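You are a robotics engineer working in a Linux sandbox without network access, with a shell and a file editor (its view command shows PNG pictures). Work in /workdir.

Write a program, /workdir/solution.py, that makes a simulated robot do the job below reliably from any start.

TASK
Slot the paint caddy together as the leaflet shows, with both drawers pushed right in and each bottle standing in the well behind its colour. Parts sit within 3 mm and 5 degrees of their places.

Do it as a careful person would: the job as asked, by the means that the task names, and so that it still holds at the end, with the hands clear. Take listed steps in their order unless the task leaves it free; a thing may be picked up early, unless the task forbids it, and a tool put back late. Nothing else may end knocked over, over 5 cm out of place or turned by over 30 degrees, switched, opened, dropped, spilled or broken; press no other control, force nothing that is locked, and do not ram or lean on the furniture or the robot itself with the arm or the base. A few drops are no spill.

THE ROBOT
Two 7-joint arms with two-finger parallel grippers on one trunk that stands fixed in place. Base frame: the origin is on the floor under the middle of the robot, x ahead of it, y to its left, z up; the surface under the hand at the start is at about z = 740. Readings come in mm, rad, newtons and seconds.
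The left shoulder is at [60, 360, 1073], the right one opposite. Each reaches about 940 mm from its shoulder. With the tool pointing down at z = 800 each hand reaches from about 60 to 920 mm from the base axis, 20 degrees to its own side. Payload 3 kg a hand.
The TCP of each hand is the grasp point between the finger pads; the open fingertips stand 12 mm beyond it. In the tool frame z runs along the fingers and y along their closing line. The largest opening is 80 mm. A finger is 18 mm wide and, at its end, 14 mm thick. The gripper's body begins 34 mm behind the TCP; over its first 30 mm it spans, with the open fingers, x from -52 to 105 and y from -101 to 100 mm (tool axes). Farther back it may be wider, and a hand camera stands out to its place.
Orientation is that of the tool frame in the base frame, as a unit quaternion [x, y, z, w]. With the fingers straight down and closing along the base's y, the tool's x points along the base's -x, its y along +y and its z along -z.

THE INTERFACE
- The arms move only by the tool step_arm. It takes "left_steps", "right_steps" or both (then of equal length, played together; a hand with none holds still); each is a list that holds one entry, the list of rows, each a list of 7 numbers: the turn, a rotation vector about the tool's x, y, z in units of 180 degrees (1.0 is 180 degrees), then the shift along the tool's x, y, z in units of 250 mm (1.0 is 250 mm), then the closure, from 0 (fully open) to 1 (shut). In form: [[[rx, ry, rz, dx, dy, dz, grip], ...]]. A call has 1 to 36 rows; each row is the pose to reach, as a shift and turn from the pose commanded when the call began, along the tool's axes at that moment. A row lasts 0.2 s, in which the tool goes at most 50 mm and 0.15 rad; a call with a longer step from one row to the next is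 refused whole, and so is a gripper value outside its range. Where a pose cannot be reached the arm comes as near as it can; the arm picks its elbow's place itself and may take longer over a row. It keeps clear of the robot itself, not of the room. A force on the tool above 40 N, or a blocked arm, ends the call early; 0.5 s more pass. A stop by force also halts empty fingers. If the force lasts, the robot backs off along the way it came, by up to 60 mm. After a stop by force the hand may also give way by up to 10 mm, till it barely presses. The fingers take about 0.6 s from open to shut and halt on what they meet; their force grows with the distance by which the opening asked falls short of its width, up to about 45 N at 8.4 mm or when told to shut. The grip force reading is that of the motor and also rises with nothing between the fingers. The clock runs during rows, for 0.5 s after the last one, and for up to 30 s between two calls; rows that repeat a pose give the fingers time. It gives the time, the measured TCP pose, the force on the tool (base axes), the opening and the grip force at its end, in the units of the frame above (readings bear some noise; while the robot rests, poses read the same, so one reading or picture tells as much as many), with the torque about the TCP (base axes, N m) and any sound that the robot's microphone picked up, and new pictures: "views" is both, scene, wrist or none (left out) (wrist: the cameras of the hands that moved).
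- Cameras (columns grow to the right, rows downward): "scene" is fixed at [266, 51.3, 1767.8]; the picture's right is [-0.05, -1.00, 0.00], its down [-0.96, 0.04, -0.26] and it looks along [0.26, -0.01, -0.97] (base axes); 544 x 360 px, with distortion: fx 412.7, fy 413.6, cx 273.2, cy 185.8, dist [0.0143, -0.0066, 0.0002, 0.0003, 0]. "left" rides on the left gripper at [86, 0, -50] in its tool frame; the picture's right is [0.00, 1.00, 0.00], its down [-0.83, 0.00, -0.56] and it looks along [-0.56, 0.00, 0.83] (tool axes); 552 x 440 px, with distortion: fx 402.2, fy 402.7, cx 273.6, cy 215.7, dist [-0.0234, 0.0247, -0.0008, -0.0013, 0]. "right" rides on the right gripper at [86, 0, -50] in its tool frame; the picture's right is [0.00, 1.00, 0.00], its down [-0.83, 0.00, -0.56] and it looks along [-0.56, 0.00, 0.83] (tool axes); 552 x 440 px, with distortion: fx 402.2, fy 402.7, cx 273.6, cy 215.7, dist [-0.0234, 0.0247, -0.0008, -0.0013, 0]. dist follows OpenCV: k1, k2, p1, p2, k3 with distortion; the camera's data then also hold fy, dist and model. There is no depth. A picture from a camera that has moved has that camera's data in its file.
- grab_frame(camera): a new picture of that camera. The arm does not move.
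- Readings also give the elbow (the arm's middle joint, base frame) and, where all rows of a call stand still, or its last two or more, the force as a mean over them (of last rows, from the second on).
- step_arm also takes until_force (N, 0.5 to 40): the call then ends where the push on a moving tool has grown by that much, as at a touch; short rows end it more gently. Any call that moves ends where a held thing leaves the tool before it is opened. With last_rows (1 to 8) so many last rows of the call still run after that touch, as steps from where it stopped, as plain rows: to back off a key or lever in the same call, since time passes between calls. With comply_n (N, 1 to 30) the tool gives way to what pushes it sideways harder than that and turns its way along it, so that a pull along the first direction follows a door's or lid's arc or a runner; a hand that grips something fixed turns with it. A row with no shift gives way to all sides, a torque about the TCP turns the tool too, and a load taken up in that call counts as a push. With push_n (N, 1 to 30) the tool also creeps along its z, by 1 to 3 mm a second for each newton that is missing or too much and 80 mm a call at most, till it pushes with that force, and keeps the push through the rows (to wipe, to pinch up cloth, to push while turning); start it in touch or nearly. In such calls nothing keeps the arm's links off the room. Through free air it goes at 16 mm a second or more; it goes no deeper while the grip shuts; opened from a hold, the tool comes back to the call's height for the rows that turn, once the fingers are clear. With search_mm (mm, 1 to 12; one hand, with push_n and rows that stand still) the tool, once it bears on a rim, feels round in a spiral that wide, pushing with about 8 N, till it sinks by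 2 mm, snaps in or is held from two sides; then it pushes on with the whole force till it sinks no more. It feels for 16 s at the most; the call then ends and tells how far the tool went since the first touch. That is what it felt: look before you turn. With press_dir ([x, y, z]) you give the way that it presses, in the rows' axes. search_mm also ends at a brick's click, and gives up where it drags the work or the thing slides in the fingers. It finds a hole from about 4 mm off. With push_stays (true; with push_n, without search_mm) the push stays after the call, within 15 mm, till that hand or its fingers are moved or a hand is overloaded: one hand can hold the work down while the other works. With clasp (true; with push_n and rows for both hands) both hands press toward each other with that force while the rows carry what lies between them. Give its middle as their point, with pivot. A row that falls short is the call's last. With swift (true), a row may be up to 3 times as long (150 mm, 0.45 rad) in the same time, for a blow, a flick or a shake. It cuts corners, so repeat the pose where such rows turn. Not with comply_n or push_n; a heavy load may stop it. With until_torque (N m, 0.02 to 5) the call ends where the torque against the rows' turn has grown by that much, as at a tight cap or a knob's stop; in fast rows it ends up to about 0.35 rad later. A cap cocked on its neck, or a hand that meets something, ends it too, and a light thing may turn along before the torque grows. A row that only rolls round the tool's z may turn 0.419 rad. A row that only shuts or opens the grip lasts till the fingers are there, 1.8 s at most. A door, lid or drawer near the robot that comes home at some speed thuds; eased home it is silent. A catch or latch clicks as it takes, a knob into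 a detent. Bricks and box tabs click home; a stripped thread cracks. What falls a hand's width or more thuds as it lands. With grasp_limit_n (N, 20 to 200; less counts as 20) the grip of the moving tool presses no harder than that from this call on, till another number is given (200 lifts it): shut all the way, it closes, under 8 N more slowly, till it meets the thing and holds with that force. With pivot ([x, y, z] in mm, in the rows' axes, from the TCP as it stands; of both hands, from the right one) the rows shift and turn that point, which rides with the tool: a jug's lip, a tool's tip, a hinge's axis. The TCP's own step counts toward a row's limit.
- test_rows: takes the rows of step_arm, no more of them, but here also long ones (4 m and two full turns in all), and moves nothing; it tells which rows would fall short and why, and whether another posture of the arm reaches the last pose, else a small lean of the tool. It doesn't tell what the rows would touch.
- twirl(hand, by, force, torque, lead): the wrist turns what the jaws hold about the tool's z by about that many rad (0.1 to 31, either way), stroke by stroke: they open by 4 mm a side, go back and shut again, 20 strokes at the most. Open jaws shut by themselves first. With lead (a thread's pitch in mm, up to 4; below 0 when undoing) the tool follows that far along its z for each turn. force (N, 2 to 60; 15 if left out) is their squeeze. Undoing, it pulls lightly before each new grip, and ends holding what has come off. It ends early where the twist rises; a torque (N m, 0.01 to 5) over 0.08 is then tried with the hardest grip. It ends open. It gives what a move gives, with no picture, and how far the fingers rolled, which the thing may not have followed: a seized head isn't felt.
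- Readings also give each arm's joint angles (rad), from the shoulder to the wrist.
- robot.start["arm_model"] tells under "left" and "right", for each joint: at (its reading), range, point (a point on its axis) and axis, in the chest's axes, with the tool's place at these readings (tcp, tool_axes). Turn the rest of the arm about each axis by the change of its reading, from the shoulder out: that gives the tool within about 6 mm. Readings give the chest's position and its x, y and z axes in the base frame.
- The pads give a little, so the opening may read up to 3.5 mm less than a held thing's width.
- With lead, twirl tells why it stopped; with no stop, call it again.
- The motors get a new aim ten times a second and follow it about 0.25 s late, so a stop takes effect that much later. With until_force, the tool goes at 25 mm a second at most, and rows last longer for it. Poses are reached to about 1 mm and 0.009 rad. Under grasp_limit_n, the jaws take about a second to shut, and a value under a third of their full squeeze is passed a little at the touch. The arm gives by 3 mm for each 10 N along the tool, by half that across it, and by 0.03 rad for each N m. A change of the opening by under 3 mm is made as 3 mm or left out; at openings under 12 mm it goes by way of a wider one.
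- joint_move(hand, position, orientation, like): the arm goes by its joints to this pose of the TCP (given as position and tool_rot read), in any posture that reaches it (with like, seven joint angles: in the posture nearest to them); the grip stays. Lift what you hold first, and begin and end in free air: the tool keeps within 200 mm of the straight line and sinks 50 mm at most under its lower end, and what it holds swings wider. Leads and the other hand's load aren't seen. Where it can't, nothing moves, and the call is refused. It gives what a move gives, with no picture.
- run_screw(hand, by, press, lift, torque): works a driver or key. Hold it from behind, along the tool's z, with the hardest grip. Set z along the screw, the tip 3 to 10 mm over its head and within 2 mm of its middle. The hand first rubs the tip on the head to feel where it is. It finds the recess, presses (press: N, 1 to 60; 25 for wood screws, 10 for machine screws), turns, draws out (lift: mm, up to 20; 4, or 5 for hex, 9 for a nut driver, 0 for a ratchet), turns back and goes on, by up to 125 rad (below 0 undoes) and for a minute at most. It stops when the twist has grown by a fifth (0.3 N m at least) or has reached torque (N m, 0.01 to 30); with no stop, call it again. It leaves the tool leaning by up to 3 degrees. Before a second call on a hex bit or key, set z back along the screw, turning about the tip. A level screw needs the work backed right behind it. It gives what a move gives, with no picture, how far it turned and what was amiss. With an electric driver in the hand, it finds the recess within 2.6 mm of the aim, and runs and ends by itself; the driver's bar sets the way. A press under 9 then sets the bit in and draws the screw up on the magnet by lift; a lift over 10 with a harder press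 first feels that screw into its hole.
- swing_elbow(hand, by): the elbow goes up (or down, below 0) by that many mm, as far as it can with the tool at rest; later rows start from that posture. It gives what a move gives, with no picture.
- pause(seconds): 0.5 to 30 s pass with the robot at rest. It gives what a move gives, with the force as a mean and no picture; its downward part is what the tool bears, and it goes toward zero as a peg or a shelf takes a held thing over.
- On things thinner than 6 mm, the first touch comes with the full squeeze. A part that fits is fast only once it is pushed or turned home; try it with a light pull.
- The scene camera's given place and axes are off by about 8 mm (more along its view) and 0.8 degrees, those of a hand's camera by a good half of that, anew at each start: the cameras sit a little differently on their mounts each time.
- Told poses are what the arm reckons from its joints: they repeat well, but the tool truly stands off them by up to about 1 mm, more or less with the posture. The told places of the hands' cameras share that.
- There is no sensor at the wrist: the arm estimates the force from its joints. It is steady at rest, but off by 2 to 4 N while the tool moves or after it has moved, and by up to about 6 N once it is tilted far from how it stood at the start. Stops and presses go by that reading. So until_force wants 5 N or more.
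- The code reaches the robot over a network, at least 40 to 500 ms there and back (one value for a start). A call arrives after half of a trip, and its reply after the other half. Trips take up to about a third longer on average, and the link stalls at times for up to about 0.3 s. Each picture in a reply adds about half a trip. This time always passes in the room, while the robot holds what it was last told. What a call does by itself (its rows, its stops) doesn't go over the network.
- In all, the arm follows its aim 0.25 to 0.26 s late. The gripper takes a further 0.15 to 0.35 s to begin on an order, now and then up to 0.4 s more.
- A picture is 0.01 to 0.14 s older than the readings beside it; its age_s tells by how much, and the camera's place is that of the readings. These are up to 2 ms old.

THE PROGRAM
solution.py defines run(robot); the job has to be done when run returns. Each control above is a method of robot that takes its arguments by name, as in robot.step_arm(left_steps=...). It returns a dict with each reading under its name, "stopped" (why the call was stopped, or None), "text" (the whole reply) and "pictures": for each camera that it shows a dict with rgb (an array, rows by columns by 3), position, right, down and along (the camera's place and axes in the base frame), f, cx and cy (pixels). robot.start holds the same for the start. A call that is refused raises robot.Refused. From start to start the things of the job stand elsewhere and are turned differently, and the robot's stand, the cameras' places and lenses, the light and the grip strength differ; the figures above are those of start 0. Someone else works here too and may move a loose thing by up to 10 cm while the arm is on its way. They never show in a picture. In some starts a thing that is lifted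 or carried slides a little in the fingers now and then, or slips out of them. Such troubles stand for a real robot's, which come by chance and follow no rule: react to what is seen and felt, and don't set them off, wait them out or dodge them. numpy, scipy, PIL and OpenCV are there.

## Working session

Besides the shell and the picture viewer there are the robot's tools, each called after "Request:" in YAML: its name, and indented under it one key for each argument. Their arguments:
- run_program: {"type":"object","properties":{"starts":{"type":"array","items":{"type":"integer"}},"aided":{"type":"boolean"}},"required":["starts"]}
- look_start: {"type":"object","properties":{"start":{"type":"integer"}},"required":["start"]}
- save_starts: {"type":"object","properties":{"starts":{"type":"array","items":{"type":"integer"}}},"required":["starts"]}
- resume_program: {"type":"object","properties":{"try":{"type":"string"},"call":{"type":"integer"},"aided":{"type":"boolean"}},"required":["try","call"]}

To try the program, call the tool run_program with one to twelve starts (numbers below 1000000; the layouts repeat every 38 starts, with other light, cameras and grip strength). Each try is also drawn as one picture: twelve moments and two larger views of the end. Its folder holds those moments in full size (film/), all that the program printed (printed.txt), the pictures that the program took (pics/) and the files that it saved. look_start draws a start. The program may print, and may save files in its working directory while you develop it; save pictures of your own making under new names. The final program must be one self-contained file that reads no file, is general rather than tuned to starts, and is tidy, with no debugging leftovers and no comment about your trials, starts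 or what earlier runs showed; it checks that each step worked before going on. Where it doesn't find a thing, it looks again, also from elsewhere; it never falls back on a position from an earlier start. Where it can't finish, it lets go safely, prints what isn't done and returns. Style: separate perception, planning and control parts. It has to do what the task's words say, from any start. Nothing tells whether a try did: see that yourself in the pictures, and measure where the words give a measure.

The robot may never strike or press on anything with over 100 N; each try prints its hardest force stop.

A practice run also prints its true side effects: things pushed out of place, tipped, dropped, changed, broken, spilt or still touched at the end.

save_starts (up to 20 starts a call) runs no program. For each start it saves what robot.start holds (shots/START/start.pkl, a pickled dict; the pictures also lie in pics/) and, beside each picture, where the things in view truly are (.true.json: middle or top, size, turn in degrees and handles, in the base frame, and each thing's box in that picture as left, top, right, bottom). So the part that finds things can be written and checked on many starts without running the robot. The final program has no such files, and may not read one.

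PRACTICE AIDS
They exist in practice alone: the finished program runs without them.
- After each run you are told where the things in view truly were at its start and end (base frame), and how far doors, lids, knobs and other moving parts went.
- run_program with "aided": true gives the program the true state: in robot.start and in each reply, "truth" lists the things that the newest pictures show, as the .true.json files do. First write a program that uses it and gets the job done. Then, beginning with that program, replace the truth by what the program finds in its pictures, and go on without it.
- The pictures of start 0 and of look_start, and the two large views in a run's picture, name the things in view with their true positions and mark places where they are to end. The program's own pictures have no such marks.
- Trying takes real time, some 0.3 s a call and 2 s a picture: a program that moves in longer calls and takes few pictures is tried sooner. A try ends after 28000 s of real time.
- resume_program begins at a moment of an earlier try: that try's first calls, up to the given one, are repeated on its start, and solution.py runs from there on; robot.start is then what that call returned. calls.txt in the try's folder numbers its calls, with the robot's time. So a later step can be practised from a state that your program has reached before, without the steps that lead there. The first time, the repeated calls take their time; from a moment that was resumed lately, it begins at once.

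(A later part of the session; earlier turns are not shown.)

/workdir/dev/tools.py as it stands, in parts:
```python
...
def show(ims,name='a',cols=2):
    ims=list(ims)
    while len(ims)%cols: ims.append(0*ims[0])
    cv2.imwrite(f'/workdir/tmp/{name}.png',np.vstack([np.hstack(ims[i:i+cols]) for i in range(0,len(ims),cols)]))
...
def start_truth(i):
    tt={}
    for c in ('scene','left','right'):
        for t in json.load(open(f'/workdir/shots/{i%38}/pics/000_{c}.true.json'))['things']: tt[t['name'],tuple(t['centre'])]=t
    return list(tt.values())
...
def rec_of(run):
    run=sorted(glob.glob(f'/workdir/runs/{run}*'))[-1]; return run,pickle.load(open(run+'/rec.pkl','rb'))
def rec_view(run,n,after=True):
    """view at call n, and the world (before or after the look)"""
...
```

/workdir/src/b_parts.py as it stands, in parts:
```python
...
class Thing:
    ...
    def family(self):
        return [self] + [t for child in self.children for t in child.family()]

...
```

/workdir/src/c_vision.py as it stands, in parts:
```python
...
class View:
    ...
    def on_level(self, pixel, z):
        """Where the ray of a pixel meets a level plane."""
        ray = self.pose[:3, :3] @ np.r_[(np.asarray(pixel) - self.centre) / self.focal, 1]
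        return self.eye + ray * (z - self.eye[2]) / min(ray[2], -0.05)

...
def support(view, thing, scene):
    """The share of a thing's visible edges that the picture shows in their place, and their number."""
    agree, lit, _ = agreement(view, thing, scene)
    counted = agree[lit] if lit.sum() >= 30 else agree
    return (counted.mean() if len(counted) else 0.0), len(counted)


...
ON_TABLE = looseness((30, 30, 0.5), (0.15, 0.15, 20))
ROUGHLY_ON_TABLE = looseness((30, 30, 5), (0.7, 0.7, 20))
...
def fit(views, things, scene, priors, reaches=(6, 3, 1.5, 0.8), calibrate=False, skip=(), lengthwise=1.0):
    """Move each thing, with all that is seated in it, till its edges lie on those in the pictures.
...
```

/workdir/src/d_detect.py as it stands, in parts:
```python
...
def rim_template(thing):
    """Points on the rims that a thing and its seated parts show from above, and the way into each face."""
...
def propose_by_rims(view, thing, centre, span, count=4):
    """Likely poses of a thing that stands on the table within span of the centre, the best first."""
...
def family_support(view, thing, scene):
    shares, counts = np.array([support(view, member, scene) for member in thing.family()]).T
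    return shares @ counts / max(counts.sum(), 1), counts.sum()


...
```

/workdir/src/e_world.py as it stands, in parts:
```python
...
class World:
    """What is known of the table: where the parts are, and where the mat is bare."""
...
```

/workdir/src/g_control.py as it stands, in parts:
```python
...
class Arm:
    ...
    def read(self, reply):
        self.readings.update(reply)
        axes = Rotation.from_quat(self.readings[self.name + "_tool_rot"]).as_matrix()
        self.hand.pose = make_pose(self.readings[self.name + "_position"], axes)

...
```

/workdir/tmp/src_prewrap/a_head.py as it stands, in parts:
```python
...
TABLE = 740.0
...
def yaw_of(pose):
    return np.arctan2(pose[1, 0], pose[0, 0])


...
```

```bash
cd /workdir && sed -n 60,140p dev/tools.py; cat dev/hooks.py 2>/dev/null | head -150; ls dev | tr '\n' ' '
```

```text
        else: w.missing.append(b)
    dx,dy=DXY[i%38]
    lx,lyaw=LEAF[i%38]; w.leaflet.pose=leaflet_pose(lx,10+dy,lyaw); w.leaflet.shape=leaflet_shape((-240,240))
    w.bare=(FLOOR_PLAN[...,0]>max(250+dx,280))&(FLOOR_PLAN[...,0]<lx)&(FLOOR_PLAN[...,1]>-500+dy)&(FLOOR_PLAN[...,1]<390+dy)
    return w,ok
DXY={}
for i in range(38):
    for t in start_truth(i):
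        for n,c in (('clamp bar',(680,475)),('pink mould half',(580,510)),('model barrel',(475,-615)),('figurine',(565,-605)),('model altar',(655,-610)),('sealed casting stone tub',(950,355))):
            if t['name']==n: DXY[i]=(t['centre'][0]-c[0],t['centre'][1]-c[1])
    DXY.setdefault(i,(50,0))

if os.path.exists('/workdir/tmp/leaf.pkl'): LEAF,DXY=pickle.load(open('/workdir/tmp/leaf.pkl','rb'))
def draw(w,title='',k=.5):
    im=np.full((400,560,3),255,np.uint8); px=lambda P:np.c_[280-P[:,1]*k,(1100-P[:,0])*k].round().astype(np.int32)
    im[tuple(px(FLOOR_PLAN[w.bare]).T[::-1].clip(0,[[399],[559]]))]=200
    for s in (1,-1): cv2.circle(im,tuple(px(np.array([[60,360*s,0]]))[0].tolist()),int(800*k),(255,150,0),1)
    for t in w.scene()+[w.leaflet]:
        col={'red':(0,0,255),'green':(0,160,0),'blue':(255,0,0)}.get(t.colour,(0,0,0))
        for b in t.shape.boxes[:1] if t.shape in (BOTTLE,) else t.shape.boxes:
            P=carry(t.pose,corners([b])); P=P[P[:,2]<900] if t is w.leaflet else P
            cv2.polylines(im,[cv2.convexHull(px(P))],True,col,1)
        if t.shape in (BASE,TOP,DRAWER): cv2.circle(im,tuple(px(carry(t.pose,[[0,-38,0]]))[0].tolist()),3,(255,0,255),-1)
    cv2.putText(im,title,(5,20),0,.6,(0,0,0)); return im[30:370,60:500] if not title else cv2.putText(im[30:370,60:500].copy(),title,(5,20),0,.6,(0,0,0))

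import functools
@functools.cache
def rec_of(run):
    run=sorted(glob.glob(f'/workdir/runs/{run}*'))[-1]; return run,pickle.load(open(run+'/rec.pkl','rb'))
def rec_view(run,n,after=True):
    """view at call n, and the world (before or after the look)"""
    path,rec=rec_of(run); r=[v for v in rec['views'] if v[2]==n][0]
    h,tag,_,told,tool,opening,focal,centre,dist,err,cast,s0,s1,st=r
    v=View.__new__(View); pics=[f for f in sorted(glob.glob(f'{path}/pics/*.png'),key=lambda f:int(os.path.basename(f).split('_')[0])) if 'scene' not in f and not os.path.basename(f).startswith('000')]; pics=pics[len(pics)-len(rec['views']):]
    f=pics[[x[2] for x in rec['views']].index(n)]; assert h in f; v.rgb=cv2.imread(f)[...,::-1].astype(np.float32)
    v.told,v.tool,v.opening,v.focal,v.centre,v.distortion=told,tool,opening,focal,centre,dist
    v.mount=Mount(); v.mount.error=err; v.mount.cast=cast; v.error=np.zeros(6); v.memo={}; v.hand=h; v.tag=tag
    w=World(); hands=[Thing('right hand',None),Thing('left hand',None)]; allp=w.parts+hands
    for t,(p,loc,ch) in zip(allp,st['parts']): t.parent=None if p is None else allp[p]; t.children=[allp[c] for c in ch]; t.local=loc
    for t,f in zip(allp,st.get('fallen',[])): t.fallen=f
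    w.site=st.get('site'); w.missing=[allp[k] for k in st['missing']]; w.bare=np.unpackbits(st['bare'])[:w.bare.size].reshape(w.bare.shape).astype(bool)
    w.leaflet.pose=st['leaf'][0]; w.leaflet.shape=leaflet_shape(tuple(st['leaf'][1])); w.dot_votes=st['votes']
    if after and s1:
        for k,p in sorted(s1,key=lambda kp:w.parts[kp[0]].parent is not None): w.parts[k].pose=p
        w.missing=[t for k,t in enumerate(w.parts) if t.parent is None and k not in dict(s1)]
    return v,w


# ---- dev hooks ----
import pickle, sys, time, traceback, base64, zlib
np.set_printoptions(precision=2, suppress=True, linewidth=200)
RESUME = None
_LOG = open('log.txt', 'w'); _N = [0]; _T = [0.0]; _VIEWS = []; _JOB = [None]; _TRUTH = []
def log(*a):
    _LOG.write(f'{_N[0]:4d} {_T[0]:6.1f} ' + ' '.join(map(str, a)) + '\n'); _LOG.flush()
def chain():
    f = sys._getframe(2); out = []
    while f and f.f_code.co_name != 'run':
        n = f.f_code.co_name
        if not n.startswith('_') and n not in ('<lambda>', 'follow', 'command', '<listcomp>', '<genexpr>'): out.append(n)
        f = f.f_back
    return '>'.join(out[::-1][-4:])
class _Proxy:
    def __init__(s, r): s.r = r; s.start = r.start; s.Refused = r.Refused
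    def __getattr__(s, name):
        f = getattr(s.r, name)
        def _call(**k):
            rep = f(**k); _N[0] += 1; _T[0] = rep.get('t', _T[0])
            h = k.get('camera') or k.get('hand') or ('left' if 'left_steps' in k else 'right')
            if h == 'scene': h = 'left'
            if name != 'grab_frame':
                rows = len(k[h + '_steps'][0]) if h + '_steps' in k else name
                snd = [v for kk, v in rep.items() if 'sound' in kk and v]
                log(h[0], chain(), rows, np.round(rep[h + '_position'], 1).tolist(), 'F', np.round(rep[h + '_contact_force']).astype(int).tolist(), 'w', rep[h + '_grip_width'], (rep['stopped'] or '')[:40], *snd, 'J', np.round(rep[h + '_joint angles'], 1).tolist())
            extra = [l for l in rep['text'].splitlines() if not l.startswith(('t:', 'left_', 'right_', 'chest', 'truth', 'picture')) and 'force on the tool changed' not in l and 'joints allow' not in l]
            if name != 'grab_frame' and extra: log('TEXT', ' | '.join(extra)[:400], rep[h + '_joint angles'])
            if 'truth' in rep: _TRUTH.append((_N[0], rep['truth']))
            return rep
        return _call
def _snap(w): return [(k, t.pose.copy()) for k, t in enumerate(w.parts) if t in w.scene()]
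_look0 = Arm.look
def _look(a):
    v = _look0(a)
    _VIEWS.append([a.name, f'{_N[0]} {chain()}', _N[0], v.told, v.tool, v.opening, v.focal, v.centre, v.distortion, a.mount.error.copy(), a.mount.cast, _snap(_JOB[0].world), None, _state(_JOB[0])])
    return v
Arm.look = _look
_jl0 = Job.look
def _jl(s, arm, *a, **k):
    before = {t: t.pose for t in s.world.scene()}; loc = arm.held.local if arm.held else None; c0 = time.process_time()
    out = _jl0(s, arm, *a, **k); _VIEWS[-1][12] = _snap(s.world)
    msg = [f'{t.name}:{gap(before[t], t.pose)[0]:.1f}/{np.degrees(gap(before[t], t.pose)[1]):.1f}' if t in before else f'{t.name}:FOUND{t.pose[:2, 3].round()}' for t in out[1]]
    if arm.held and loc is not None:
        d = inv(arm.pose) @ arm.held.pose @ inv(loc); msg.append(f'HELD {arm.held.name} d={arm.held.local[:3, 3] - loc[:3, 3]} r={np.degrees(twist(d))} sup={np.round(family_support(out[0], arm.held, s.world.scene()), 2)}')
    log(arm.name[0], 'LOOK', chain(), *msg, 'missing ' + str([t.name for t in s.world.missing]) if s.world.missing else '', f'cpu{time.process_time() - c0:.1f}')
    return out
Job.look = _jl
_tr0 = World.track
def _tr(w, view, thing, prior, *a, **k):
    p0 = thing.pose; out = _tr0(w, view, thing, prior, *a, **k)
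    if sys._getframe(1).f_code.co_name == 'is_seated':
        d = inv(p0) @ thing.pose; log('CONFIRM', thing.name, out, d[:3, 3], np.degrees(twist(d)), np.round(family_support(view, thing, w.scene()), 2))
    return out
World.track = _tr
_sf0 = World.search_fallen
def _sf(w, views, thing, centre):
    _sf0(w, views, thing, centre); log('SPACE', thing.name, 'MISSING' if thing in w.missing else 'fallen' if thing.fallen else thing.parent and thing.parent.name, thing.pose[:3, 3], 'tilt', np.degrees(np.arccos(np.clip(thing.pose[2, 2],-1,1))).round())
World.search_fallen = _sf
_pk0 = Job.pick
def _pk(s, thing, plan):
    log('PICK', thing.name, '%.1f' % plan.cost, *[f'{L.arm.name[0]} w{L.grasp.width} lean {np.degrees(np.arccos(np.clip(-(L.source @ L.grasp.pose)[2, 2],-1,1))):.0f}>{np.degrees(np.arccos(np.clip(-(L.goal @ L.grasp.pose)[2, 2],-1,1))):.0f} tcp {L.grasp.pose[:3, 3].round()}' for L in plan.legs()]); return _pk0(s, thing, plan)
Job.pick = _pk
_df0 = drawer_front
def drawer_front(*a):
    out = _df0(*a); log('FRONT', out); return out
_sb0 = Setback.__init__
def _sb(s, *a):
    log('SETBACK', chain(), *a); Exception.__init__(s, *a)
Setback.__init__ = _sb
def _state(j):
    w = j.world; hands = [a.hand for a in j.arms]; allp = w.parts + hands
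    idx = lambda t: None if t is None else allp.index(t)
    return dict(parts=[(idx(t.parent), t.local.copy(), [idx(c) for c in t.children]) for t in allp], fallen=[t.fallen for t in allp], missing=[idx(t) for t in w.missing], bare=np.packbits(w.bare), votes=w.dot_votes.copy(),
        leaf=(w.leaflet.pose, w.leaflet.shape.boxes[0][:, 0]), arms=[(a.mount.error.copy(), a.mount.cast, a.aim, a.asked_opening, a.grasp and vars(a.grasp)) for a in j.arms],
        site=w.site, once=set(j.once_done))
def _restore(j, st):
    w = j.world; allp = w.parts + [a.hand for a in j.arms]
    for t, (p, loc, ch) in zip(allp, st['parts']):
        t.parent = None if p is None else allp[p]; t.children = [allp[c] for c in ch]
        if t in w.parts: t.local = loc
    w.missing = [allp[k] for k in st['missing']]; w.bare = np.unpackbits(st['bare'])[:w.bare.size].reshape(w.bare.shape).astype(bool); w.dot_votes = st['votes']
    w.leaflet.pose = st['leaf'][0]; w.leaflet.shape = leaflet_shape(tuple(st['leaf'][1]))
    for a, (e, c, aim, op, g) in zip(j.arms, st['arms']): a.mount.error, a.mount.cast, a.aim, a.asked_opening, a.grasp = e, c, aim, op, g and Grasp(**g)
    w.site = st.get('site', st['kept'][0] if st.get('kept') else None); j.once_done = st.get('once', {'survey of the table', 'placing of the holder'})
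    for t, f in zip(allp, st.get('fallen', [])): t.fallen = f
_STATES = {}
def _mark(name):
    f0 = getattr(Job, name)
    def _f(s, *a, **k):
        _STATES[_N[0]] = _state(s); log('=====', name); return f0(s, *a, **k)
    setattr(Job, name, _f)
for _name in ('fit_part', 'site_base', 'fit_drawer', 'recover', 'inspect', 'bring_holder_near', 'make_room', 'park', 'push'):
    if hasattr(Job, _name): _mark(_name)
_gb0 = Job.get_bearings
def _gb(s):
    if RESUME: return
    _gb0(s)
    for a in s.arms: log('MOUNT', a.name, a.mount.error[:3], np.degrees(a.mount.error[3:]))
    for t in s.world.standing(): log('AT', t.name, t.pose[:3, 3], np.degrees(yaw_of(t.pose)).round(1))
    log('LEAF', s.world.leaflet.pose[:2, 3], s.world.leaflet.shape.boxes[0][:, 0])
Job.get_bearings = _gb
def run(robot):
    p = _Proxy(robot)
    if RESUME: p.start = {**pickle.loads(zlib.decompress(base64.b64decode(RESUME[2]))), **{k: v for k, v in robot.start.items() if k != 'pictures'}}; Arm.view_of0 = Arm.view_of; Arm.view_of = lambda s, r: Arm.view_of0(s, r) if 'pictures' in r else None
    job = _JOB[0] = Job(p)
    if RESUME: _N[0] = RESUME[0]; _restore(job, pickle.loads(zlib.decompress(base64.b64decode(RESUME[1]))))
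    try:
        if 'TEST' in globals(): TEST(job)
        else: job.run()
    except Exception:
        log(traceback.format_exc()); print(traceback.format_exc()[-600:])
    finally:
        for t in job.world.scene(): log('END', t.name, t.parent and t.parent.name, t.pose[:3, 3], np.degrees(yaw_of(t.pose)).round(1))
        pickle.dump(dict(views=_VIEWS, states=_STATES, truth=_TRUTH, static={k: p.start[k] for k in ('arm_model', 'chest position', 'chest axes')}), open('rec.pkl', 'wb'))
build.py cases.py dr.sh drops.py dry.py e1.py e10.py e11.py e12.py e13.py e14.py e15.py e16.py e17.py e2.py e20.py e21.py e22.py e23.py e24.py e25.py e3.py e30.py e31.py e32.py e33.py e34.py e35.py e36.py e37.py e38.py e39.py e4.py e40.py e41.py e42.py e5.py e50.py e51.py e52.py e53.py e54.py e55.py e6.py e7.py e8.py e9.py fake.py held.py hooks.py lg.sh lib0.py lib1.py mkworlds.py ov.py sb.sh sh.sh st.py sum.py tools.py 
```

```bash
cd /workdir && cat src/c_vision.py; sed -n 200,260p src/b_parts.py
```

```text
# ======================================================================================
# Perception
# ======================================================================================

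CAMERA_PLACE = (86, 0, -50)


class Mount:
    """What has been learnt about one hand's camera: its error on the mount and its colour cast."""

    def __init__(self):
        self.error = np.zeros(6)
        self.cast = None


def finger_boxes(opening):
    half = opening / 2
    return np.array([b for s in (-1, 1) for b in (box(19, (s * half, s * (half + 15)), (-8, 12)),
                                                  box(22, (s * half, s * (half + 22)), (-20, -8)),
                                                  box(22, (s * half, s * (half + 27)), (-36, -20)))])


class View:
    """One picture from a hand's camera, with the tool's pose and opening at that time."""

    def __init__(self, picture, mount, tool, opening):
        self.rgb = picture["rgb"].astype(np.float32)
        axes = np.c_[picture["right"], picture["down"], picture["along"]]
        self.told = make_pose(carry(tool, CAMERA_PLACE), Rotation.from_matrix(axes).as_matrix())
        self.focal = np.array([picture["f"], picture.get("fy", picture["f"])])
        self.centre = np.array([picture["cx"], picture["cy"]])
        self.distortion = picture.get("dist", np.zeros(5))
        self.mount, self.tool, self.opening = mount, tool, opening
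        self.error = np.zeros(6)
        self.memo = {}

    @property
    def pose(self):
        return self.told @ nudge(self.mount.error + self.error)

    @property
    def eye(self):
        return self.pose[:3, 3]

    def project(self, points):
        local = carry(inv(self.pose), points)
        x, y = np.moveaxis(np.clip(local[..., :2] / np.maximum(local[..., 2:], 1), -1.5, 1.5), -1, 0)
        k1, k2, p1, p2, k3 = self.distortion
        r2 = x * x + y * y
        radial = 1 + r2 * (k1 + r2 * (k2 + r2 * k3))
        bent = np.stack([x * radial + 2 * p1 * x * y + p2 * (r2 + 2 * x * x),
                         y * radial + 2 * p2 * x * y + p1 * (r2 + 2 * y * y)], -1)
        return bent * self.focal + self.centre

    def on_level(self, pixel, z):
        """Where the ray of a pixel meets a level plane."""
        ray = self.pose[:3, :3] @ np.r_[(np.asarray(pixel) - self.centre) / self.focal, 1]
        return self.eye + ray * (z - self.eye[2]) / min(ray[2], -0.05)

    def sample(self, image, pixels):
        grid = pixels.astype(np.float32).reshape(len(pixels), -1, 2)
        values = cv2.remap(image, grid[..., 0], grid[..., 1], cv2.INTER_LINEAR, borderMode=cv2.BORDER_REPLICATE)
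        return values.reshape(pixels.shape[:-1] + image.shape[2:])

    def in_frame(self, pixels, margin=4):
        return ((pixels > margin) & (pixels < np.array(self.rgb.shape[1::-1]) - 1 - margin)).all(-1)

    def sees(self, points, things):
        """Which points lie in the picture and behind neither the fingers nor one of the things."""
        seen = self.in_frame(self.project(points))
        fingers = finger_boxes(self.opening) + np.array([[-1.5], [1.5]])
        for pose, boxes in [(self.tool, fingers)] + [(t.pose, t.shape.hiding) for t in things]:
            if seen.any():
                back = inv(pose)
                seen[seen] = ~rays_blocked(carry(back, points[seen]), carry(back, self.eye), boxes)
        return seen

    @property
    def tint(self):
        """Per pixel: log red over green and log blue over green, both relative to the mat, and log brightness."""
        if "tint" not in self.memo:
            logs = np.log(cv2.GaussianBlur(self.rgb, (0, 0), 1) + 4)
            tint = np.dstack([logs[..., 0] - logs[..., 1], logs[..., 2] - logs[..., 1], logs.mean(2)])
            if self.mount.cast is None:
                values = tint[::4, ::4].reshape(-1, 3)
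                for spread in (9, 0.12, 0.06):
                    middle = np.median(values, axis=0)
                    values = values[np.abs(values - middle)[:, :2].max(1) < spread]
                self.mount.cast = np.median(values, axis=0)
            self.memo["tint"] = tint - self.mount.cast.astype(np.float32)
        return self.memo["tint"]

    def mask(self, colour):
        """Which pixels have the named colour, as zeros and ones."""
        if colour not in self.memo:
            red, blue, light = np.moveaxis(self.tint, 2, 0)
            tests = {"red": lambda: (red > 0.65) & (blue > -0.55),
                     "green": lambda: (red < -0.25) & (blue < -0.25),
                     "blue": lambda: (blue > 0.3) & (red < -0.1),
                     "white": lambda: (light > 0.2) & (red - blue < 0.36) & (red - blue > 0.08) | (light > 0.75) & (
                         np.abs(red - blue) < 0.3),
                     "pale": lambda: (red - blue > 0.2) | (light > 0.55),
                     "birch": lambda: ((red - blue > 0.16) | (light > 0.55)) & (2 * red + blue < 0.21) & (red > -0.05),
                     "mat": lambda: (np.abs(red) < 0.09) & (np.abs(blue) < 0.11) & (np.abs(red - blue) < 0.13) & (
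                         light < 0.6)}
            self.memo[colour] = tests[colour]().astype(np.float32)
        return self.memo[colour]


def find_edges(view, thing, scene, reach):
    """Look within reach (mm) of each visible model edge for the edge in the picture.

    Returns the model points (in the world), the edges' normals in the picture, how far along these the
    edges were found (pixels), a weight that is 0 where there is none, and which are rims of lit faces.
    """
    pose = thing.pose
    points, tangents, inward = thing.shape.edges(carry(inv(pose), view.eye), pose[2, :3])
    points, tangents, inward = carry(pose, points), tangents @ pose[:3, :3].T, inward @ pose[:3, :3].T
    lit = inward.any(1)
    keep = view.sees(points, scene) & (lit | (reach < 2) | (thing.shape is BOTTLE) | (not thing.upright))
    if not keep.any():
        return np.zeros((0, 3)), np.zeros((0, 2)), np.zeros(0), np.zeros(0), np.zeros(0, bool)
    points, tangents, inward, lit = points[keep], tangents[keep], inward[keep], lit[keep]
    pixels = view.project(points)
    along = unit(view.project(points + 0.1 * tangents) - pixels)
    normals = along[:, ::-1] * (1, -1)
    normals[((view.project(points + 0.1 * inward) - pixels) * normals).sum(1) < 0] *= -1

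    radius = np.clip(reach * view.focal[0] / np.linalg.norm(points - view.eye, axis=1), 2, 30)
    half = int(2 * radius.max()) + 5
    offsets = np.arange(-half, half + 1) / 2
    grid = pixels[:, None] + offsets[:, None] * normals[:, None]
    profile = sum(view.sample(view.rgb, grid + k * along[:, None]) for k in (-1.5, 0, 1.5)) / 3
    slope = ndimage.gaussian_filter1d(profile, 1.4, axis=1, order=1) * 2
    strength = np.sqrt((slope ** 2).mean(2))
    peaks = (strength >= np.roll(strength, 1, 1)) & (strength > np.roll(strength, -1, 1))
    peaks &= (np.abs(offsets) <= radius[:, None]) & (~lit[:, None] | (slope[..., 0] > 0))
    merit = peaks * np.minimum(strength, 25) * np.exp(-(offsets / radius[:, None]) ** 2)
    rows, best = np.arange(len(points)), np.clip(merit.argmax(1), 1, 2 * half - 1)
    before, peak, after = (strength[rows, best + k] for k in (-1, 0, 1))
    found = offsets[best] + np.clip(0.25 * (before - after) / np.minimum(before - 2 * peak + after, -1e-6), -0.5, 0.5)
    weight = (merit.max(1) > 0) * np.clip((peak - 2) / 10, 0, 1)
    return points, normals, found, weight, lit


def is_crosswise(normals):
    return np.abs(normals[:, 1]) > 0.7


def agreement(view, thing, scene):
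    """For a thing's visible edge points: which the picture bears out, which are lit rims, and their normals."""
    reach = 1.9 if thing.shape is HOLDER else 1.0  # the holder is fitted with its panels, which have play in it
    points, normals, found, weight, lit = find_edges(view, thing, scene, reach)
    allowed = np.maximum(1.0, 0.6 * reach * view.focal[0] / np.linalg.norm(points - view.eye, axis=1))
    return (weight > 0.1) & (np.abs(found) < allowed), lit, normals


def support(view, thing, scene):
    """The share of a thing's visible edges that the picture shows in their place, and their number."""
    agree, lit, _ = agreement(view, thing, scene)
    counted = agree[lit] if lit.sum() >= 30 else agree
    return (counted.mean() if len(counted) else 0.0), len(counted)


def even_support(view, thing, scene, doubt):
    """The like share, with the edges that run across the picture counting as much as those that run down it.

    Doubt is a number of points that count against it, so that a few edges which fit by chance do not weigh much.
    """
    agree, _, normals = agreement(view, thing, scene)
    crosswise = is_crosswise(normals)
    return np.mean([agree[group].sum() / (group.sum() + doubt) for group in (crosswise, ~crosswise)])


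def looseness(shifts, turns, axes=np.eye(3)):
    """A prior on a pose as an information matrix, from spreads along and about three axes (mm, degrees)."""
    frame = np.kron(np.eye(2), axes)
    return frame @ np.diag(np.r_[shifts, rad(turns)] ** -2.0) @ frame.T


ON_TABLE = looseness((30, 30, 0.5), (0.15, 0.15, 20))
ROUGHLY_ON_TABLE = looseness((30, 30, 5), (0.7, 0.7, 20))
ANYHOW = looseness((30, 30, 10), (15, 15, 20))


def fit(views, things, scene, priors, reaches=(6, 3, 1.5, 0.8), calibrate=False, skip=(), lengthwise=1.0):
    """Move each thing, with all that is seated in it, till its edges lie on those in the pictures.

    With calibrate, the camera's error on its mount and a small error of each view are fitted too.
    Pairs (view, thing) in skip are left out; lengthwise is the weight of edges that run down the picture.
    """
    count = len(things)
    if calibrate:
        priors = [*priors, looseness((6, 6, 6), (0.7, 0.7, 0.7))] + [looseness((0.3,) * 3, (0.04,) * 3)] * len(views)
    starts = [thing.pose for thing in things]
    state = np.zeros((len(priors), 6))
    if calibrate:
        state[count:] = [views[0].mount.error] + [view.error for view in views]
    prior = np.zeros((state.size, state.size))
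    for k, block in enumerate(priors):
        prior[6 * k:6 * k + 6, 6 * k:6 * k + 6] = block
    for reach in reaches:
        matches = []
        for (v, view), (t, thing) in itertools.product(enumerate(views), enumerate(things)):
            if (view, thing) not in skip:
                parts = [find_edges(view, member, scene, reach) for member in thing.family()]
                points, normals, found, weight, _ = (np.concatenate(column) for column in zip(*parts))
                if len(points):
                    aims = (view.project(points) * normals).sum(1) + found
                    weight = weight * np.where(is_crosswise(normals), 1.0, lengthwise)
                    matches.append((v, t, carry(inv(thing.pose), points), normals, aims, weight))
        for tighten in (1.0, 0.6, 0.4):
            hessian, gradient = prior.copy(), -prior @ state.ravel()
            for v, t, local, normals, aims, weight in matches:
                view, pose, camera = views[v], things[t].pose, views[v].pose
                points = carry(pose, local)
                seen = carry(inv(camera), points)
                scale = view.focal[0] / seen[:, 2]
                errors = aims - (view.project(points) * normals).sum(1)
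                weights = 2 * weight / (1 + (errors / np.maximum(0.5, 0.6 * tighten * reach * scale)) ** 2) ** 2
                pull = scale[:, None] * np.c_[normals, -(normals * seen[:, :2]).sum(1) / seen[:, 2]]
                world = pull @ camera[:3, :3].T
                jacobian, blocks = np.c_[world, np.cross(points - pose[:3, 3], world)], [t]
                if calibrate:
                    own = -np.c_[pull, np.cross(seen, pull)]
                    jacobian, blocks = np.c_[jacobian, own, own], [t, count, count + 1 + v]
                index = (6 * np.array(blocks)[:, None] + np.arange(6)).ravel()
                hessian[np.ix_(index, index)] += jacobian.T @ (weights[:, None] * jacobian)
                gradient[index] += jacobian.T @ (weights * errors)
            state += np.linalg.solve(hessian, gradient).reshape(-1, 6)
            for thing, start, six in zip(things, starts, state):
                thing.pose = make_pose(start[:3, 3] + six[:3], turn(six[3:])[:3, :3] @ start[:3, :3])
            if calibrate:
                views[0].mount.error = state[count].copy()
                for view, six in zip(views, state[count + 1:]):
                    view.error = six.copy()


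    HOLDER: {SHORT_PANEL: [shift(0, y, PANEL_LEVEL) for y in HOLDER_Y[:3]],
             BACK_PANEL: [shift(0, HOLDER_Y[3], PANEL_LEVEL)]},
}


class Thing:
    """One part in the room. A part that is seated in another one moves with it."""

    def __init__(self, name, shape, pose=np.eye(4), colour=None):
        self.name, self.shape, self.colour = name, shape, colour
        self.parent, self.children = None, []
        self.local, self.fallen = pose, False

    @property
    def pose(self):
        return self.local if self.parent is None else self.parent.pose @ self.local

    @pose.setter
    def pose(self, pose):
        self.local = pose if self.parent is None else inv(self.parent.pose) @ pose

    @property
    def upright(self):
        return self.pose[2, 2] > 0.97

    def seat(self, parent, local):
        self.unseat()
        self.parent, self.local, self.fallen = parent, local, False
        parent.children.append(self)

    def unseat(self):
        if self.parent is not None:
            self.local = self.pose
            self.parent.children.remove(self)
            self.parent = None

    def family(self):
        return [self] + [t for child in self.children for t in child.family()]

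    def root(self):
        return self if self.parent is None else self.parent.root()
```

```bash
cd /workdir && cat > dev/e56.py <<'EOF'
exec(open('/workdir/dev/tools.py').read())
run=sys.argv[1]
path,rec=rec_of(run)
print([ (t['name'],t['centre'],t['yaw']) for t in start_truth(int(run.split('start')[1])) if 'holder' in t['name'] or 'panel' in t['name']])
ns=[v[2] for v in rec['views']][:16]
ims=[]
for n in ns:
    v,w=rec_view(run,n,False)
    if n<15: v.mount.error=np.zeros(6); v.mount.cast=None
    w=World(); h=w.holder
    res=[]
    for pose in propose_by_rims(v,h,v.on_level(v.centre,TABLE),300):
        h.pose=pose; scene=h.family()
        fit([v],[h],scene,[ON_TABLE if v.mount.error.any() else ROUGHLY_ON_TABLE],(4,2.5,1.5,.8))
        s,c=family_support(v,h,scene)
        if s>.5: res.append((h.pose[:2,3].round().tolist(),round(np.degrees(yaw_of(h.pose))),round(s,2),c,[np.round(support(v,m,scene),2).tolist() for m in scene]))
    print(n,v.hand,len(rim_template(h)),*res,sep='\n    ' if res else ' ')
    if res: ims.append(v.rgb.astype(np.uint8)[::-1,::-1,::-1])
show(ims[:6],cols=3)
EOF
python dev/e56.py 044_start113
```

```text
[('short upright panel', [496.0, 96.0, 778.0], -79.0), ('short upright panel', [538.0, 103.0, 778.0], -79.0), ('short upright panel', [579.0, 111.0, 778.0], -79.0), ('long back panel', [620.0, 119.0, 778.0], -79.0), ('panel holder', [558.0, 107.0, 748.0], -79.0)]
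4 right 90
6 right 90
8
    right
    90
    ([551.0, 105.0], -79, np.float64(0.82), np.float64(239.0), [[0.72, 130.0], [0.0, 0.0], [0.0, 0.0], [0.93, 74.0], [1.0, 35.0]])
    ([551.0, 105.0], 101, np.float64(0.83), np.float64(226.0), [[0.8, 116.0], [0.69, 35.0], [0.93, 75.0], [0.0, 0.0], [0.0, 0.0]])
11
    left
    90
    ([568.0, 108.0], -79, np.float64(0.82), np.float64(473.0), [[0.76, 195.0], [1.0, 35.0], [1.0, 35.0], [0.76, 103.0], [0.87, 105.0]])
    ([568.0, 108.0], 101, np.float64(0.57), np.float64(495.0), [[0.73, 202.0], [0.18, 104.0], [0.76, 103.0], [1.0, 35.0], [0.08, 51.0]])
    ([527.0, 100.0], 101, np.float64(0.54), np.float64(442.0), [[0.4, 218.0], [0.77, 103.0], [1.0, 35.0], [1.0, 35.0], [0.04, 51.0]])
    ([609.0, 116.0], -79, np.float64(0.55), np.float64(458.0), [[0.57, 181.0], [1.0, 35.0], [0.78, 103.0], [0.31, 104.0], [0.06, 35.0]])
13
    left
    90
    ([568.0, 108.0], -79, np.float64(0.83), np.float64(229.0), [[0.73, 143.0], [0.0, 0.0], [0.0, 0.0], [1.0, 35.0], [1.0, 51.0]])
    ([568.0, 108.0], 101, np.float64(0.8), np.float64(198.0), [[0.81, 128.0], [0.54, 35.0], [1.0, 35.0], [0.0, 0.0], [0.0, 0.0]])
15
    left
    90
    ([567.0, 108.0], -79, np.float64(0.86), np.float64(412.0), [[0.81, 198.0], [0.94, 36.0], [0.94, 36.0], [0.99, 75.0], [0.78, 67.0]])
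    ([567.0, 108.0], 101, np.float64(0.64), np.float64(421.0), [[0.7, 210.0], [0.24, 49.0], [0.99, 75.0], [0.94, 36.0], [0.02, 51.0]])
    ([526.0, 100.0], 101, np.float64(0.56), np.float64(431.0), [[0.42, 233.0], [0.99, 75.0], [0.92, 36.0], [0.94, 36.0], [0.02, 51.0]])
    ([526.0, 100.0], -79, np.float64(0.51), np.float64(351.0), [[0.5, 211.0], [0.14, 36.0], [0.94, 36.0], [0.92, 36.0], [0.06, 32.0]])
    ([608.0, 116.0], -79, np.float64(0.55), np.float64(397.0), [[0.47, 168.0], [0.94, 36.0], [0.99, 75.0], [0.24, 49.0], [0.3, 69.0]])
17
    left
    90
    ([563.0, 115.0], -79, np.float64(0.83), np.float64(367.0), [[0.74, 211.0], [0.97, 35.0], [0.86, 35.0], [0.94, 35.0], [0.98, 51.0]])
    ([563.0, 115.0], 101, np.float64(0.58), np.float64(389.0), [[0.66, 233.0], [0.2, 35.0], [0.91, 35.0], [0.83, 35.0], [0.04, 51.0]])
    ([522.0, 107.0], 101, np.float64(0.54), np.float64(361.0), [[0.45, 206.0], [0.91, 35.0], [0.83, 35.0], [0.97, 35.0], [0.14, 50.0]])
    ([604.0, 123.0], -79, np.float64(0.54), np.float64(334.0), [[0.53, 190.0], [0.86, 35.0], [0.94, 35.0], [0.34, 35.0], [0.08, 39.0]])
19
    left
    90
    ([567.0, 105.0], -79, np.float64(0.85), np.float64(352.0), [[0.74, 208.0], [1.0, 32.0], [1.0, 32.0], [1.0, 32.0], [1.0, 48.0]])
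    ([567.0, 105.0], 101, np.float64(0.59), np.float64(377.0), [[0.64, 233.0], [0.22, 32.0], [1.0, 32.0], [1.0, 32.0], [0.0, 48.0]])
    ([526.0, 97.0], 101, np.float64(0.58), np.float64(388.0), [[0.51, 244.0], [1.0, 32.0], [1.0, 32.0], [1.0, 32.0], [0.08, 48.0]])
    ([608.0, 113.0], -79, np.float64(0.5), np.float64(340.0), [[0.46, 210.0], [1.0, 32.0], [1.0, 32.0], [0.25, 32.0], [0.06, 34.0]])
21
    left
    90
    ([563.0, 100.0], -79, np.float64(0.87), np.float64(348.0), [[0.78, 200.0], [1.0, 33.0], [0.97, 33.0], [1.0, 33.0], [1.0, 49.0]])
    ([563.0, 100.0], 101, np.float64(0.7), np.float64(368.0), [[0.8, 220.0], [0.3, 33.0], [1.0, 33.0], [0.97, 33.0], [0.12, 49.0]])
    ([522.0, 92.0], 101, np.float64(0.59), np.float64(334.0), [[0.48, 186.0], [1.0, 33.0], [0.97, 33.0], [1.0, 33.0], [0.18, 49.0]])
23
    left
    90
    ([554.0, 100.0], -79, np.float64(0.89), np.float64(390.0), [[0.82, 234.0], [1.0, 35.0], [1.0, 35.0], [1.0, 35.0], [1.0, 51.0]])
    ([554.0, 100.0], 101, np.float64(0.74), np.float64(367.0), [[0.87, 211.0], [0.34, 35.0], [1.0, 35.0], [1.0, 35.0], [0.12, 51.0]])
    ([513.0, 92.0], 101, np.float64(0.55), np.float64(354.0), [[0.43, 198.0], [1.0, 35.0], [1.0, 35.0], [1.0, 35.0], [0.08, 51.0]])
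26 right 90
28 right 90
30 right 90
33 right 90
36
    right
    90
    ([558.0, 108.0], -79, np.float64(0.91), np.float64(309.0), [[0.87, 117.0], [1.0, 4.0], [0.94, 106.0], [0.94, 34.0], [0.92, 48.0]])
    ([558.0, 108.0], 101, np.float64(0.83), np.float64(296.0), [[0.86, 107.0], [0.62, 32.0], [0.94, 34.0], [0.94, 106.0], [0.06, 17.0]])
39 right 90
```

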